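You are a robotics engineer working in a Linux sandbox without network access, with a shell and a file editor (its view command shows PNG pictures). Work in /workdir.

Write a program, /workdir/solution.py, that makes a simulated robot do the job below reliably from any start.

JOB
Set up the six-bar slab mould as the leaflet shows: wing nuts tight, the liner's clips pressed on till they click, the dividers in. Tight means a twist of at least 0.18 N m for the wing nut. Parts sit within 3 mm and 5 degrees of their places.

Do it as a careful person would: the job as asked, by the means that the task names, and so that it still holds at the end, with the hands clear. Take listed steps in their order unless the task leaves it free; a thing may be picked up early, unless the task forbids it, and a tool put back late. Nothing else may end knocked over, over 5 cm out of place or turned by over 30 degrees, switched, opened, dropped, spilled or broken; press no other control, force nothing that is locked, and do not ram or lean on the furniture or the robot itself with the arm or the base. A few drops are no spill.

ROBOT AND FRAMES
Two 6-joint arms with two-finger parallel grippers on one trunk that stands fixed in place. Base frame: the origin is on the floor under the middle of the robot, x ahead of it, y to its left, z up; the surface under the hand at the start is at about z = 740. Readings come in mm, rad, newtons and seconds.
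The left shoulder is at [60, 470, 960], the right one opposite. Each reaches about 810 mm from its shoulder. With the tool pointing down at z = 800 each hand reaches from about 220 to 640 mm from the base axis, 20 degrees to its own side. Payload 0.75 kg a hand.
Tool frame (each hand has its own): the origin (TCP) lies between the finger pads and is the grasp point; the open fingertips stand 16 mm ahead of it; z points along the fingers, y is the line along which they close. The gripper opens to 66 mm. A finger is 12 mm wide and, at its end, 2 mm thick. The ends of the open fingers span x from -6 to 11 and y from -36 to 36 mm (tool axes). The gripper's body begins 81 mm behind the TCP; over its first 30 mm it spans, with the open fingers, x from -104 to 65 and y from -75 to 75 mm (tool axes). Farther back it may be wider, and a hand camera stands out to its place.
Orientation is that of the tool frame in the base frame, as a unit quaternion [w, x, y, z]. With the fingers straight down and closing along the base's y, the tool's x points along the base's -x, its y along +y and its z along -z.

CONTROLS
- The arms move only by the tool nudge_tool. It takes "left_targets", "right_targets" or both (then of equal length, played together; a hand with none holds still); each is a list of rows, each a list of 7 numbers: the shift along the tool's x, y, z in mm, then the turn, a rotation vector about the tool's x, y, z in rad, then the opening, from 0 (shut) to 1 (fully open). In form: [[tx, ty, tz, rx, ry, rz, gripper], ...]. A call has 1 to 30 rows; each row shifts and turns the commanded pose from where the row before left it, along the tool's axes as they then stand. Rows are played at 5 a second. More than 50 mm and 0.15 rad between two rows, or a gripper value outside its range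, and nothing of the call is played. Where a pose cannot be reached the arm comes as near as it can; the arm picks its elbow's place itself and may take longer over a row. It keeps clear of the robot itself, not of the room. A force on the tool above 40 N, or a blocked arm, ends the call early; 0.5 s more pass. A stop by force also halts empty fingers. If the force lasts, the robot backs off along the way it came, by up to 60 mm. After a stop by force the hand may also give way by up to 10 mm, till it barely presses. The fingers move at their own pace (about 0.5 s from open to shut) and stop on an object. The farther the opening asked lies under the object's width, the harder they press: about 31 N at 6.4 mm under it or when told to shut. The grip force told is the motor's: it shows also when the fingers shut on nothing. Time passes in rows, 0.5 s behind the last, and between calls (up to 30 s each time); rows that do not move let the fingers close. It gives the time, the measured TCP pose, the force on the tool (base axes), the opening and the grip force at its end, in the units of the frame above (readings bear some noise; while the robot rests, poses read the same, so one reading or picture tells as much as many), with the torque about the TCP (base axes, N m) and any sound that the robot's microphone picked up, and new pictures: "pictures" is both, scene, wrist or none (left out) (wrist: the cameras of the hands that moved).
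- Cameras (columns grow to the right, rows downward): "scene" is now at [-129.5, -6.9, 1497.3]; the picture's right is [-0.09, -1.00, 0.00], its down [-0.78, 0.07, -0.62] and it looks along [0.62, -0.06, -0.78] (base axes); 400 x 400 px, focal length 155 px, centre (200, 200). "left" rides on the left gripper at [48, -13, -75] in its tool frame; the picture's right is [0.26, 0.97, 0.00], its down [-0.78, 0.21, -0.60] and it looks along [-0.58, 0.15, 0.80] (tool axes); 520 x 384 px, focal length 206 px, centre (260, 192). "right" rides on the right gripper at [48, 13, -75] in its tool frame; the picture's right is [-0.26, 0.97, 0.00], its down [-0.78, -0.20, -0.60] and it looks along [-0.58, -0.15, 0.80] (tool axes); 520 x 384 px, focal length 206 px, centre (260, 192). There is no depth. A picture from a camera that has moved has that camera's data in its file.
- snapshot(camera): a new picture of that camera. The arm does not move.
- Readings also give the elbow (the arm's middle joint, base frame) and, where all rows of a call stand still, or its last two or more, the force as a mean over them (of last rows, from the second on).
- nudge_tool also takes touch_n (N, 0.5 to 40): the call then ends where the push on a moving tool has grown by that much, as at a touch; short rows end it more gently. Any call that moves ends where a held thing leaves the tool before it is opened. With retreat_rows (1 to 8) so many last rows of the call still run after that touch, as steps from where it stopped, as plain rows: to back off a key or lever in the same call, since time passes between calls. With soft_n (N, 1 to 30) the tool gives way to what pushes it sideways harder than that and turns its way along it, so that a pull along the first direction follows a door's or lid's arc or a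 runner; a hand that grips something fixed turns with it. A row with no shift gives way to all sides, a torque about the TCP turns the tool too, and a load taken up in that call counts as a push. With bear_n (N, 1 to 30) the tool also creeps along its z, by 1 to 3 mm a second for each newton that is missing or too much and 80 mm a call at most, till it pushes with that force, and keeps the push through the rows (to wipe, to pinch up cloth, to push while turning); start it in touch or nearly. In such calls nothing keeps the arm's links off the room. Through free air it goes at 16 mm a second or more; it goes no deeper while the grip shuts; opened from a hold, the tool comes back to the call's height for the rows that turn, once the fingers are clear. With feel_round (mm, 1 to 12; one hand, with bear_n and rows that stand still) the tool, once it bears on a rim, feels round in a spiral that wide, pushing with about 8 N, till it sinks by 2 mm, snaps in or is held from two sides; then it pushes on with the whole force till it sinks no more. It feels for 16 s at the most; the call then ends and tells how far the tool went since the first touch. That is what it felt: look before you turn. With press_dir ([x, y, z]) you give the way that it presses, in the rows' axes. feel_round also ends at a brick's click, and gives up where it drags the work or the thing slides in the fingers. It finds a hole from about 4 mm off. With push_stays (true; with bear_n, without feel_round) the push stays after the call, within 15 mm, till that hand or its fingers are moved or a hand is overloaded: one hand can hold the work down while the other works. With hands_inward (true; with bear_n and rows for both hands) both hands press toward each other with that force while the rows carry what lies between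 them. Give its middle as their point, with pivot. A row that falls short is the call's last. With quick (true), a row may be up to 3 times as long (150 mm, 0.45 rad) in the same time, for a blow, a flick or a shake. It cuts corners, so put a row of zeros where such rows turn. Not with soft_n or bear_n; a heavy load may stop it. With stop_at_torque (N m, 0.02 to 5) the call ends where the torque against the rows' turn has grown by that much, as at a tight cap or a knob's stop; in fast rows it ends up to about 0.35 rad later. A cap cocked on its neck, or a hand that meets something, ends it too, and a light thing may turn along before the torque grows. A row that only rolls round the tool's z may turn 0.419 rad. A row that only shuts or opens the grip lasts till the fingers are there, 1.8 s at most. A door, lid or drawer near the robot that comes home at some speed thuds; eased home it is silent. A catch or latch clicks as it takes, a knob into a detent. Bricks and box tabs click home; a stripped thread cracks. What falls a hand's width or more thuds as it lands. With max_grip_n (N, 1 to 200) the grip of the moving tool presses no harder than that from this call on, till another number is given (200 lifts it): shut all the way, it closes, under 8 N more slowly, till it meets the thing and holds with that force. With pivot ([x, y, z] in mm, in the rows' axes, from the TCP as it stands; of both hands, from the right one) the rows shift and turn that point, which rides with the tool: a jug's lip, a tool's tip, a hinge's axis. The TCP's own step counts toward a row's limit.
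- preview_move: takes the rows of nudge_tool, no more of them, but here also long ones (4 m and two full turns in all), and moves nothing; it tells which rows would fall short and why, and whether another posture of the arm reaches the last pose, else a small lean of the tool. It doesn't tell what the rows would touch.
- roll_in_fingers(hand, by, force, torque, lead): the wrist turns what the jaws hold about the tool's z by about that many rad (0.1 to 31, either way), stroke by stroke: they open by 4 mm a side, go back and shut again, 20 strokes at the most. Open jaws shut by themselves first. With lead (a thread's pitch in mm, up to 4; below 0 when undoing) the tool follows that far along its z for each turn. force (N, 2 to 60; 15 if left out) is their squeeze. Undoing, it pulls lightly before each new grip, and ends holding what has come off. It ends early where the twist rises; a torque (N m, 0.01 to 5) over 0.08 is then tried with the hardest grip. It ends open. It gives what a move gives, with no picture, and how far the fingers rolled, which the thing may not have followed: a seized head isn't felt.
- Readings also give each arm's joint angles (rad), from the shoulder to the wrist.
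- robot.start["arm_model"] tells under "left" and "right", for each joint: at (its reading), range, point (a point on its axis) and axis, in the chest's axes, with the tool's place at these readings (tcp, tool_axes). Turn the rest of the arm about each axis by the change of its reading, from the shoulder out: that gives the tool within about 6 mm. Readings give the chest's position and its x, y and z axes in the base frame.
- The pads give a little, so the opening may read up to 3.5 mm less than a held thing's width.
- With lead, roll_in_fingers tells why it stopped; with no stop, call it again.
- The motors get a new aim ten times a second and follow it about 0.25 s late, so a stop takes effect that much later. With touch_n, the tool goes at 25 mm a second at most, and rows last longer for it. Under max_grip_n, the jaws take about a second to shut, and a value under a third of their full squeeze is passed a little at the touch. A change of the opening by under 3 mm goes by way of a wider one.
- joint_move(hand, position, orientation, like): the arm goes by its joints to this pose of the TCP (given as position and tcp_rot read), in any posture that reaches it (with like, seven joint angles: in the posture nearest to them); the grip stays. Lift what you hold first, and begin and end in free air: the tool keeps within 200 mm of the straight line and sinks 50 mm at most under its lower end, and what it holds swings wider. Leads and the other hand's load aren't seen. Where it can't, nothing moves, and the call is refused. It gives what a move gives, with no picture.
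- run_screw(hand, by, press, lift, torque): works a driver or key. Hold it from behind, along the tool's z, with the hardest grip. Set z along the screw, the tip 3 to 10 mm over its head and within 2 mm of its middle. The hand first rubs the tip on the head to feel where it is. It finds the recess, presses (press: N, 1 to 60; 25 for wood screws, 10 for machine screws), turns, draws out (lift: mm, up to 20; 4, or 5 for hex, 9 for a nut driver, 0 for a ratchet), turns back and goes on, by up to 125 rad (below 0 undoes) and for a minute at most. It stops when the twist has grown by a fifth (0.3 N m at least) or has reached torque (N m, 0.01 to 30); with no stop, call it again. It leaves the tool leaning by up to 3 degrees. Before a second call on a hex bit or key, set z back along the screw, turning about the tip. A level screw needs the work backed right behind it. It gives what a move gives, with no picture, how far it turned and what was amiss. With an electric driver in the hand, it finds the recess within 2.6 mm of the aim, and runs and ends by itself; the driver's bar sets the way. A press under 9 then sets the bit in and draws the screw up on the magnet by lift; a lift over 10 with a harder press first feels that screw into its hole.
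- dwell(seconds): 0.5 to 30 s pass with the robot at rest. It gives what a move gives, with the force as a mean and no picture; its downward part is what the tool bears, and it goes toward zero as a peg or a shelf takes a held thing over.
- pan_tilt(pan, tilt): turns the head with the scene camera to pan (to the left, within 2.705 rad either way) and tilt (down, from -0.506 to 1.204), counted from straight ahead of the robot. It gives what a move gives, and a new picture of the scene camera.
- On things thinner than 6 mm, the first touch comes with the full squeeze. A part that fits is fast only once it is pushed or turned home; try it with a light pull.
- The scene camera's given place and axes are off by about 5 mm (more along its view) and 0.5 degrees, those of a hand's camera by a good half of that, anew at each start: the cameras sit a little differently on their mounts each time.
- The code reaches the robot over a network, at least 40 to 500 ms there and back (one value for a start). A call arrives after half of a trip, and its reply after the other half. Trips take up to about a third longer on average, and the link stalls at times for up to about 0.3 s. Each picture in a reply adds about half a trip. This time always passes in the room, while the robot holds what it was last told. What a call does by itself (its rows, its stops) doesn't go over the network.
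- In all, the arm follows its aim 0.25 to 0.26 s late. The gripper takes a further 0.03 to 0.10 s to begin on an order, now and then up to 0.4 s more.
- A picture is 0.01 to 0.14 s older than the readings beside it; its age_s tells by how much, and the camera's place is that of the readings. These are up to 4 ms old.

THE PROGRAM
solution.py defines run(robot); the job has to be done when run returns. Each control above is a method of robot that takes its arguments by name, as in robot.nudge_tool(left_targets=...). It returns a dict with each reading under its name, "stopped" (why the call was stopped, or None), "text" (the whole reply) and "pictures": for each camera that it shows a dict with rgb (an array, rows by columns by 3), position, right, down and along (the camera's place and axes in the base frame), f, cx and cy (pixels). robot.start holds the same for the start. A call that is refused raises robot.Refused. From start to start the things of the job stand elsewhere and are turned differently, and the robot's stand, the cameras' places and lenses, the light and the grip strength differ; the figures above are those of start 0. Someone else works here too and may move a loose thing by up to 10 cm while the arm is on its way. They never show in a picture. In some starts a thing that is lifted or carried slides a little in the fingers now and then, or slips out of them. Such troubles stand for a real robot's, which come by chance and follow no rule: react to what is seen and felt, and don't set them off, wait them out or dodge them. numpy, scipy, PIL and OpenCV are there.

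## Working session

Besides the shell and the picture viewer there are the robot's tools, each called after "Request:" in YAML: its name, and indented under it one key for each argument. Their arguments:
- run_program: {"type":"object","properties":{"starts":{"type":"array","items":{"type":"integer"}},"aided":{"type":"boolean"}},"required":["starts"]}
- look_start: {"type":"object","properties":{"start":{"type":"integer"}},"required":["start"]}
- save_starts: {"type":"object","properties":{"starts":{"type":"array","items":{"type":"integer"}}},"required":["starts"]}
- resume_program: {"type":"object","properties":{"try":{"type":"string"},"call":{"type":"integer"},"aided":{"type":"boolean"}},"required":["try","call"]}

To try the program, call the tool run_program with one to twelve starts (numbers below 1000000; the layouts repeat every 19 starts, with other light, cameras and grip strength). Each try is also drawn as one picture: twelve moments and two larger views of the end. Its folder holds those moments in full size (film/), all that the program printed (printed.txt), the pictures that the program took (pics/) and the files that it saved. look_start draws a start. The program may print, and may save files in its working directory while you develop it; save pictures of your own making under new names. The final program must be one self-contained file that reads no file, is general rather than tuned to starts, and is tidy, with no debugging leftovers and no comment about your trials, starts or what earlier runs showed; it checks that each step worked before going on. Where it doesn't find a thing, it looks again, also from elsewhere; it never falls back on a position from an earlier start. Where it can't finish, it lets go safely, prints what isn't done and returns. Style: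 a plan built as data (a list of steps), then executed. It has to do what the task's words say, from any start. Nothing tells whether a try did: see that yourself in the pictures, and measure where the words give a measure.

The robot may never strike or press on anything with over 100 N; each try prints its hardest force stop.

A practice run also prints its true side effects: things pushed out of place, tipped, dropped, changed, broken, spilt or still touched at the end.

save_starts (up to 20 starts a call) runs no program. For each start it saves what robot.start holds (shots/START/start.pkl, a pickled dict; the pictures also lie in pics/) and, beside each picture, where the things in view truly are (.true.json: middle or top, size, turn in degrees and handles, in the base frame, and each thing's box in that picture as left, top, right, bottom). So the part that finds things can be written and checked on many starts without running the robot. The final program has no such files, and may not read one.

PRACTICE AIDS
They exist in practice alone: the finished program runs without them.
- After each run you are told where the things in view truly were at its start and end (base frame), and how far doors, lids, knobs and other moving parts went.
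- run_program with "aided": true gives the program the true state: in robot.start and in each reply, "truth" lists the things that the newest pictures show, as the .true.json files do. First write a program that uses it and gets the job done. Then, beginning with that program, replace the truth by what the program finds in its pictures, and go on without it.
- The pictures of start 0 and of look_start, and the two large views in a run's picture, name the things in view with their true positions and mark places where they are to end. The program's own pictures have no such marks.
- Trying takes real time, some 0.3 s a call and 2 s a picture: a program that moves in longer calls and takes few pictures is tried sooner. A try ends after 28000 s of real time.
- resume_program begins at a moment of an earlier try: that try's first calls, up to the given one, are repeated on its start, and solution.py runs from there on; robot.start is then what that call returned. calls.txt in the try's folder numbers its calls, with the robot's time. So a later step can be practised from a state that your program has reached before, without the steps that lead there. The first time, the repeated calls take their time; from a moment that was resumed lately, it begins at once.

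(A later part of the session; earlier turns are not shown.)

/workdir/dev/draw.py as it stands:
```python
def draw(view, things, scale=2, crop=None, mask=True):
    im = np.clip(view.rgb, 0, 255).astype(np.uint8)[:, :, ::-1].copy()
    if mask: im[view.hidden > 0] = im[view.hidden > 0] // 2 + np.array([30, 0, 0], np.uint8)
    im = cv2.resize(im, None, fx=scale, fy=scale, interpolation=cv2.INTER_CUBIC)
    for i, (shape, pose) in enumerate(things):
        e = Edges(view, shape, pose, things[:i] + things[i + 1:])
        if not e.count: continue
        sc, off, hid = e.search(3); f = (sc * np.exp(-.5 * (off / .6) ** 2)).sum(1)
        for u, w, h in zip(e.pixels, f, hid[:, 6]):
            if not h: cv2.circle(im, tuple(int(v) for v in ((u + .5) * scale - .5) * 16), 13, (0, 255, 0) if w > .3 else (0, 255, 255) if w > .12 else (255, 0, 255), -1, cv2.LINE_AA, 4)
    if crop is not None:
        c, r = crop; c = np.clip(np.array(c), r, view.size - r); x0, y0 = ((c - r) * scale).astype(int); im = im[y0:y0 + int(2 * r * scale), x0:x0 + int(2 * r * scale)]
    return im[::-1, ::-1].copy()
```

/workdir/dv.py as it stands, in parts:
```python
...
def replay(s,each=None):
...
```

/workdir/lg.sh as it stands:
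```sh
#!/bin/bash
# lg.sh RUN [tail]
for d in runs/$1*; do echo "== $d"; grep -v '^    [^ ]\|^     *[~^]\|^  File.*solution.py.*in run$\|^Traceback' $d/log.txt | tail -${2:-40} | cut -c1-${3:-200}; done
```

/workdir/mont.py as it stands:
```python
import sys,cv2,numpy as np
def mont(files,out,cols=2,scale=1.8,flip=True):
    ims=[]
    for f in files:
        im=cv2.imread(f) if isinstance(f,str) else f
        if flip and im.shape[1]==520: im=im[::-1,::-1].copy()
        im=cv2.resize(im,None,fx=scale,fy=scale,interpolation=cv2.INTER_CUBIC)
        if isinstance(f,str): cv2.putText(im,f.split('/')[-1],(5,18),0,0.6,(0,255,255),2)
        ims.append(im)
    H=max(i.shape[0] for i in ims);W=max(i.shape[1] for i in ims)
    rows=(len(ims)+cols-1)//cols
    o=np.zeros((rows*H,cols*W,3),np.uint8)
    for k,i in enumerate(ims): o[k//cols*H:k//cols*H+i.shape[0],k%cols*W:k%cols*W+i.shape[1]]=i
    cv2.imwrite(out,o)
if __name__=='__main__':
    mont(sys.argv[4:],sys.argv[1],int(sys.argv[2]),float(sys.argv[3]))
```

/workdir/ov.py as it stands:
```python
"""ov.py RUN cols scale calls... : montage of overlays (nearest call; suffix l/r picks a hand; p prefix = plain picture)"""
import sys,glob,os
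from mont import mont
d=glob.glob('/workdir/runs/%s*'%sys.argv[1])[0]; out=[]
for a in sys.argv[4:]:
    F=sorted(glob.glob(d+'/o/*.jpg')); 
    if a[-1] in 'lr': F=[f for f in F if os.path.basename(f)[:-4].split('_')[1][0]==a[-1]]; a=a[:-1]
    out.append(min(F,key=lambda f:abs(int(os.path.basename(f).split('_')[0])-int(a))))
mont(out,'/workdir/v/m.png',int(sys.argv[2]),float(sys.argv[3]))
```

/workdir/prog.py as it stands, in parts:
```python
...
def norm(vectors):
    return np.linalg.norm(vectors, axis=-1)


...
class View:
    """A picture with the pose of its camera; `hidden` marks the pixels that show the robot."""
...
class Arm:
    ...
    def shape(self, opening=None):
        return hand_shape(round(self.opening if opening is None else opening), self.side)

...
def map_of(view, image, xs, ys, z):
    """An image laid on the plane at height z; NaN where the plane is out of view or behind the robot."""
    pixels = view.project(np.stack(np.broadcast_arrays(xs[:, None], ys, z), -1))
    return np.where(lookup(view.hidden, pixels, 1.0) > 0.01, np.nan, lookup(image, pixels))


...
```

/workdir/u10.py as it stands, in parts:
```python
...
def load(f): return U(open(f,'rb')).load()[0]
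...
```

```bash
cd /workdir; ./lg.sh 032 300 170 | grep -v 'take miss\|width\| in \[\|align\|CHECKP\|stroke [1-9] '
```

```text
== runs/032_start2
STEP far long wall
  [36 101s] watcher True
  [45 110s] depth [[-0.1 0.4 60.4] [-0.5 0.4 64. ]]
  [46 114s] down [[ 0.1 0.6 0.3] [-0.7 0.6 0.6]]
  [50 118s] end [[-0.4 -0.3 1.5] [ 0.4 -0.3 -0.4]] 0
STEP near long wall
  [60 146s] watcher True
  [67 153s] depth [[-0.6 0.8 63.3] [-0.3 0.9 61.9]]
  [68 156s] down [[-0.8 -0.8 0.4] [ 0.4 -0.7 -0.2]]
  [72 160s] end [[-0.8 -0.2 -1.1] [ 0.6 -0.1 1.2]] 0
STEP right end wall
  [97 217s] depth [[-0.3 -0.8 53.5] [-0.4 0.2 53.9]]
  [98 220s] down [[ 0.3 -1. -0.5] [ 0.2 0.1 -0.2]]
  [102 224s] end [[ 0. -1.1 -1.8] [-0.1 -0.1 0.7]] 0
STEP left end wall
  [112 243s] depth [[ 0.9 0.3 61.4] [ 0.9 -0.2 60.1]]
  [114 249s] depth [[ 0.6 0.1 55.1] [ 0.6 0.1 53. ]]
  [115 252s] down [[ 0.4 0.2 -0.2] [ 0.4 0.3 0.5]]
  [119 256s] end [[-0.7 -0.5 0.3] [-0.7 0.1 -0.4]] 0
STEP far right wing nut
  [141 303s] pull 0.5 91.7
  [145 308s] fork 20.0 -5 [ 0.58 0.9 0.81 0.03 1.09 -0.03]
  [148 314s] stroke 0 -4.3 False 112.8 [ 4.8 0.7 13.5] 20.5
  [168 385s] stroke 10 -13.4 False 112.2 [ 5.5 -3.6 12.7] 20.5
  [170 395s] stroke 11 -11.1 False 112.4 [ 4.8 -3.5 11.1] 20.2
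  [172 406s] stroke 12 -17.0 False 112.4 [ 9.4 -11.5 13. ] 20.2
   !! 174 nudge_tool stopped in row 22 (right hand): the torque grew by the amount asked; the commanded pose is now the measured one
  [174 416s] stroke 13 5.9 True 73.5 [ 5.2 -1.5 11.4] 19.8
  [178 420s] tight (array([ 115., -128.,   86.]), 5.0, 0)
STEP liner
TROUBLE the liner slipped out of the fingers
   !! 184 nudge_tool stopped in row 1 (right hand): the held thing left the tool; the commanded pose is now the measured one
      play 184 left 2 e [  0. -21. 119.  -0. -97.   2.] w 21.8 [ 0.1  -0.34  1.64 -0.    1.45  0.01]
  File "solution.py", line 1752, in steps
  File "solution.py", line 1430, in bring
  File "solution.py", line 1342, in take
  File "solution.py", line 1297, in glide
  File "solution.py", line 1726, in play
  File "solution.py", line 889, in play
<run_path>.Trouble: the liner slipped out of the fingers

During handling of the above exception, another exception occurred:

  File "solution.py", line 1757, in steps
  File "solution.py", line 1353, in recover
  File "solution.py", line 1297, in glide
  File "solution.py", line 1726, in play
  File "solution.py", line 891, in play
<run_path>.Trouble: the left arm was stopped: stopped in row 1 (right hand): the held thing left the tool; the commanded pose is now the measured one

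== runs/032_start7
STEP far long wall
  [31 89s] not seen long wall
  [42 112s] not seen long wall
TROUBLE the fingers do not get round the long wall
  File "solution.py", line 1752, in steps
  File "solution.py", line 1436, in bring
  File "solution.py", line 1391, in hand_over
  File "solution.py", line 1330, in take
<run_path>.Trouble: the fingers do not get round the long wall
```

```bash
cd /workdir; grep -A8 'STEP liner' runs/032_start2/log.txt | cut -c1-200; head -32 runs/032_start7/log.txt | cut -c1-150; ls runs/032_start7/o; python3 ov.py 032_start7 3 0.5 31r 32r 36r 42l 43l 44l
```

```text
STEP liner
  [180 426s] take miss [ 1.4 0.6 -27. ] [-0. 0.3 -0.2]
  [181 428s] in [-1.5 -0.4 0.4] [0. 0. 0.1]
  [182 430s] width 3.5
TROUBLE the liner slipped out of the fingers
   !! 184 nudge_tool stopped in row 1 (right hand): the held thing left the tool; the commanded pose is now the measured one
      play 184 left 2 e [  0. -21. 119.  -0. -97.   2.] w 21.8 [ 0.1  -0.34  1.64 -0.    1.45  0.01]
Traceback (most recent call last):
  File "solution.py", line 1752, in steps
CHECKPOINT surveyed call 24 t 65
STEP far long wall
  [26 73s] take miss [ -0.3 -1.1 -29.1] [-0.1 0.3 0. ]
  [27 75s] in [ 0.7 0.6 -0.2] [ 0. -0.1 -0.3]
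  [28 76s] width 17.6
  [31 89s] not seen long wall
  [32 90s] take miss [ 1.3 3.6 -26.1] [-0.1 -0.1 0.1]
  [33 92s] in [-0.4 -2.3 -0.5] [0.3 0.1 0.2]
  [34 94s] width 17.6
  [42 112s] not seen long wall
  [43 113s] take miss [ 2.7 -1. -26. ] [ 0. 0.2 -0.1]
  [44 115s] in [ 5.5 0. 14. ] [0.6 1.7 0.5]
TROUBLE the fingers do not get round the long wall
Traceback (most recent call last):
  File "solution.py", line 1766, in run
    steps(robot, world, f, [i for i in [0, 1, 2, 3, 7, 8, 9, 10, 11, 12, 13, 14, 15] if i >= first])
    ~~~~~^^^^^^^^^^^^^^^^^^^^^^^^^^^^^^^^^^^^^^^^^^^^^^^^^^^^^^^^^^^^^^^^^^^^^^^^^^^^^^^^^^^^^^^^^^^
  File "solution.py", line 1752, in steps
    move = f.bring(step); checkpoint(robot, world, 'holding ' + step.name, i)
  File "solution.py", line 1436, in bring
    self.hand_over(part, stop)
    ~~~~~~~~~~~~~~^^^^^^^^^^^^
  File "solution.py", line 1391, in hand_over
    self.take(part, move)
    ~~~~~~~~~^^^^^^^^^^^^
  File "solution.py", line 1330, in take
    raise Trouble('the fingers do not get round the %s' % part.kind.name)
<run_path>.Trouble: the fingers do not get round the long wall

025_left.jpg
026_left.jpg
029_left.jpg
030_left.jpg
031_right.jpg
032_right.jpg
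037_right.jpg
039_right.jpg
042_left.jpg
043_left.jpg
```

View /workdir/v/m.png

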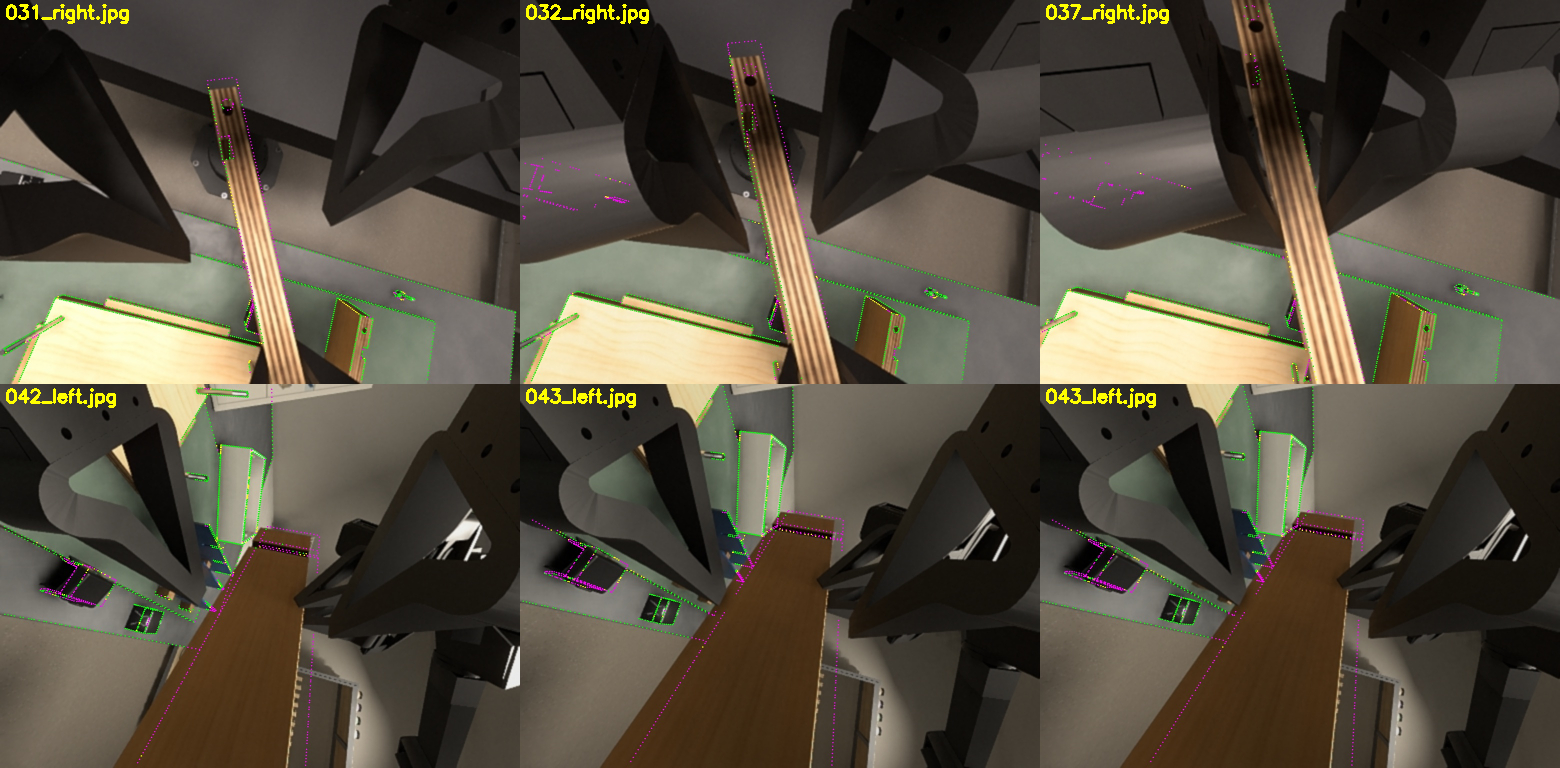

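```bash
cd /workdir; ls runs/032_start2/pics | tail -8; tail -8 runs/032_start2/calls.txt; python3 mont.py v/m.png 3 1 runs/032_start2/pics/179_right.png runs/032_start2/pics/180_right.png runs/032_start2/pics/183_right.png
```

```text
218_right.json
218_right.png
219_right.json
219_right.png
220_right.json
220_right.png
223_right.json
223_right.png
177 419.6 s nudge_tool
178 419.9 s snapshot
179 424.5 s nudge_tool
180 426.4 s nudge_tool
181 428.4 s nudge_tool
182 430.1 s nudge_tool
183 431.7 s nudge_tool
184 432.8 s nudge_tool[ WARN:0@0.006] global loadsave.cpp:275 findDecoder imread_('runs/032_start2/pics/179_right.png'): can't open/read file: check file path/integrity
Traceback (most recent call last):
  File "/workdir/mont.py", line 16, in <module>
    mont(sys.argv[4:],sys.argv[1],int(sys.argv[2]),float(sys.argv[3]))
    ~~~~^^^^^^^^^^^^^^^^^^^^^^^^^^^^^^^^^^^^^^^^^^^^^^^^^^^^^^^^^^^^^^
  File "/workdir/mont.py", line 6, in mont
    if flip and im.shape[1]==520: im=im[::-1,::-1].copy()
                ^^^^^^^^
AttributeError: 'NoneType' object has no attribute 'shape'
```

View /workdir/v/m.png

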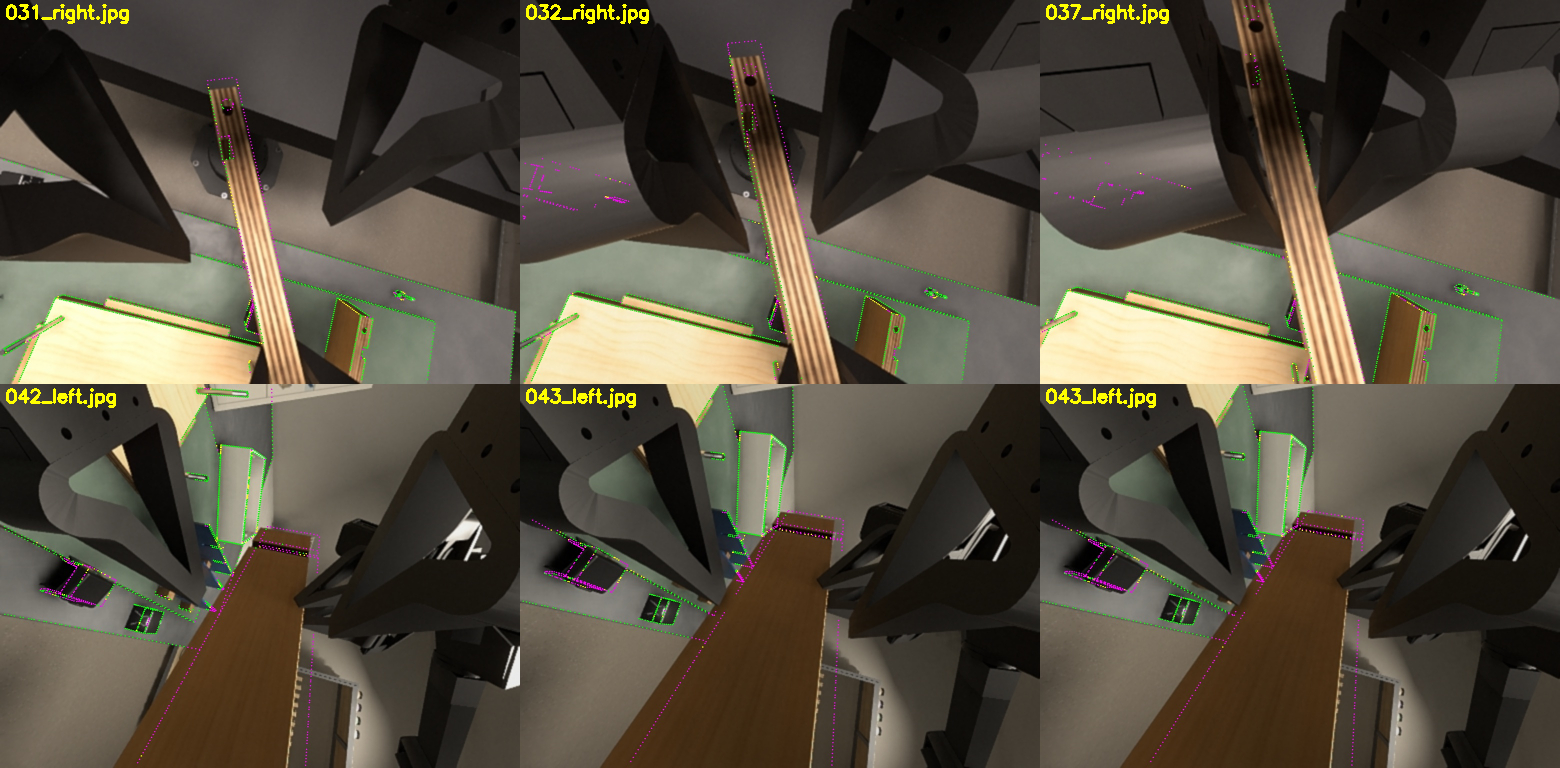

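```bash
cd /workdir; python3 mont.py v/m.png 3 0.9 runs/032_start2/pics/219_right.png runs/032_start2/pics/220_right.png runs/032_start2/pics/223_right.png
```

```text
(no output)
```

View /workdir/v/m.png

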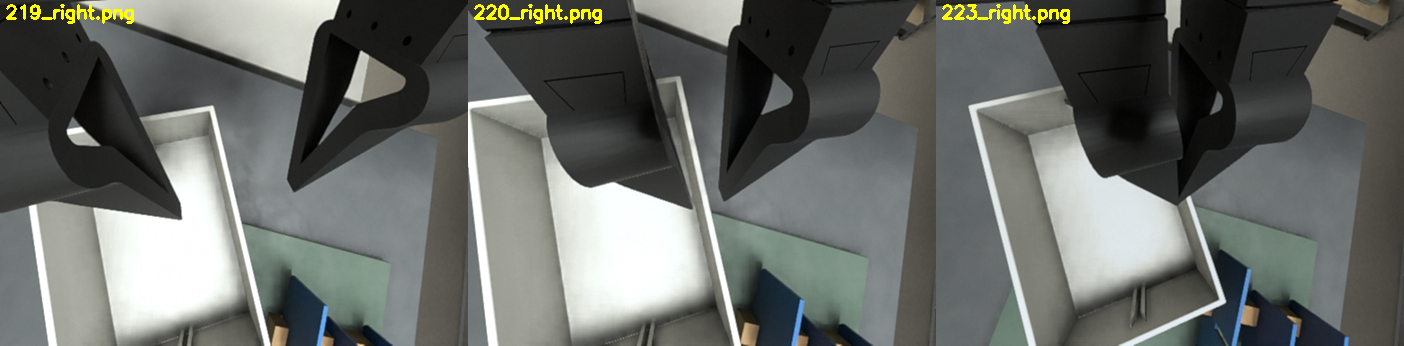

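```bash
cd /workdir
cat > mkviews.py <<'E'
from dv import *
import os
os.makedirs('vs',exist_ok=True)
for s in eval(sys.argv[1]):
    w,V=replay(s)
    pickle.dump([(v.raw,v.camera,v.focal,np.median(v.arm.tints,0),np.packbits(v.hidden>0),v.arm.name) for v in V],open('vs/%d.pkl'%s,'wb'))
E
cat >> dv.py <<'E'
def mkview(raw,cam,f,tint,hid,name=None):
    v=View(dict(rgb=raw,f=f,cx=raw.shape[1]/2,cy=raw.shape[0]/2),cam); v.tones-=tint.astype(np.float32); v.hidden=np.unpackbits(hid).reshape(v.hidden.shape).astype(np.float32); v.name=name; return v
def views(s): return [mkview(*x) for x in pickle.load(open('/workdir/vs/%d.pkl'%s,'rb'))]
E
(python3 mkviews.py "range(0,10)" & python3 mkviews.py "range(10,19)"; wait); cat > w1.py <<'E'
from dv import *
import warnings; warnings.simplefilter('ignore')
s=int(sys.argv[1]); V=views(s); xs,ys=np.arange(-220.,260,1.5),np.arange(-560.,600,1.5); out=[]
def small(v):
    t=v.tones; u=np.clip((t-(3,-2,-2))*64,0,255).astype(np.uint8); bg=cv2.medianBlur(u,51).astype(np.float32)/64+np.float32((3,-2,-2))
    return t-bg
D=[small(v) for v in V]
z=8
M=np.array([[map_of(v,v.rgb[...,c].copy(),xs,ys,z) for c in range(3)] for v in V]); out.append(np.nan_to_num(np.nanmedian(M,0)).transpose(1,2,0))
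F=np.array([map_of(v,np.clip(norm(d*(1,2,2))/0.35-0.3,0,1).astype(np.float32),xs,ys,z) for v,d in zip(V,D)]); out.append(np.nan_to_num(np.nanmean(F,0))[...,None].repeat(3,2)*255)
out.append((np.isfinite(F).sum(0)*20)[...,None].repeat(3,2))
cv2.imwrite('v/m.png',cv2.resize(np.vstack([o[::-1,::-1,::-1] for o in out]).clip(0,255).astype(np.uint8),None,fx=1.3,fy=1.3))
E
python3 w1.py 9
```

```text
(no output)
```

View /workdir/v/m.png

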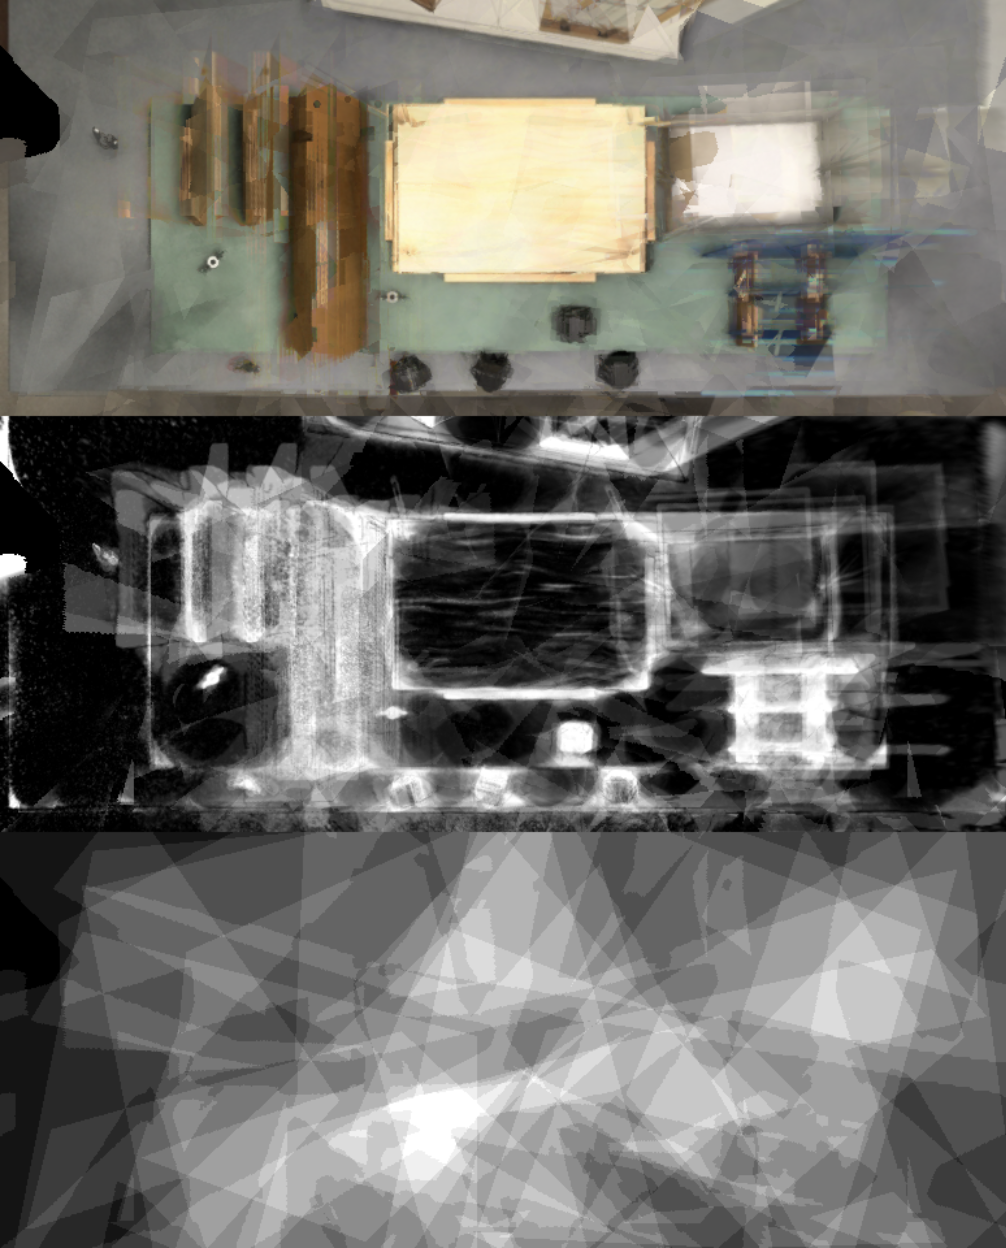

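```bash
cd /workdir && ls && wc -l src/*.py dev/*.py
```

```text
__pycache__
build.py
cams.pkl
cols.npy
dev
dimfit.py
dimfit2.py
dims.pkl
dims.py
dv.py
e1.py
ed.py
fit.py
geo.py
kin.py
lg.sh
mkviews.py
mont.py
ov.py
pics
prog.py
runs
shots
solution.py
src
start0
states
t1.py
t10.py
t11.py
t12.py
t13.py
t2.pkl
t2.py
t3.py
t4.py
t5.py
t6.py
t7.py
t8.py
t9.py
truth.pkl
u1.py
u10.py
u11.py
u12.py
u13.py
u2.py
u3.py
u4.py
u5.py
u6.py
u7.py
u8.py
u9.py
v
vs
w1.py
   96 src/a_geometry.py
  182 src/b_shapes.py
  214 src/c_vision.py
  116 src/d_arm.py
  199 src/e_world.py
  195 src/f_moves.py
   31 src/g_find.py
  238 src/h_plan.py
  328 src/i_skills.py
   42 src/j_job.py
   13 dev/draw.py
   20 dev/harness.py
   81 dev/state.py
   22 dev/survey.py
   16 dev/x1.py
    9 dev/x2.py
   41 dev/x3.py
 1843 total
```

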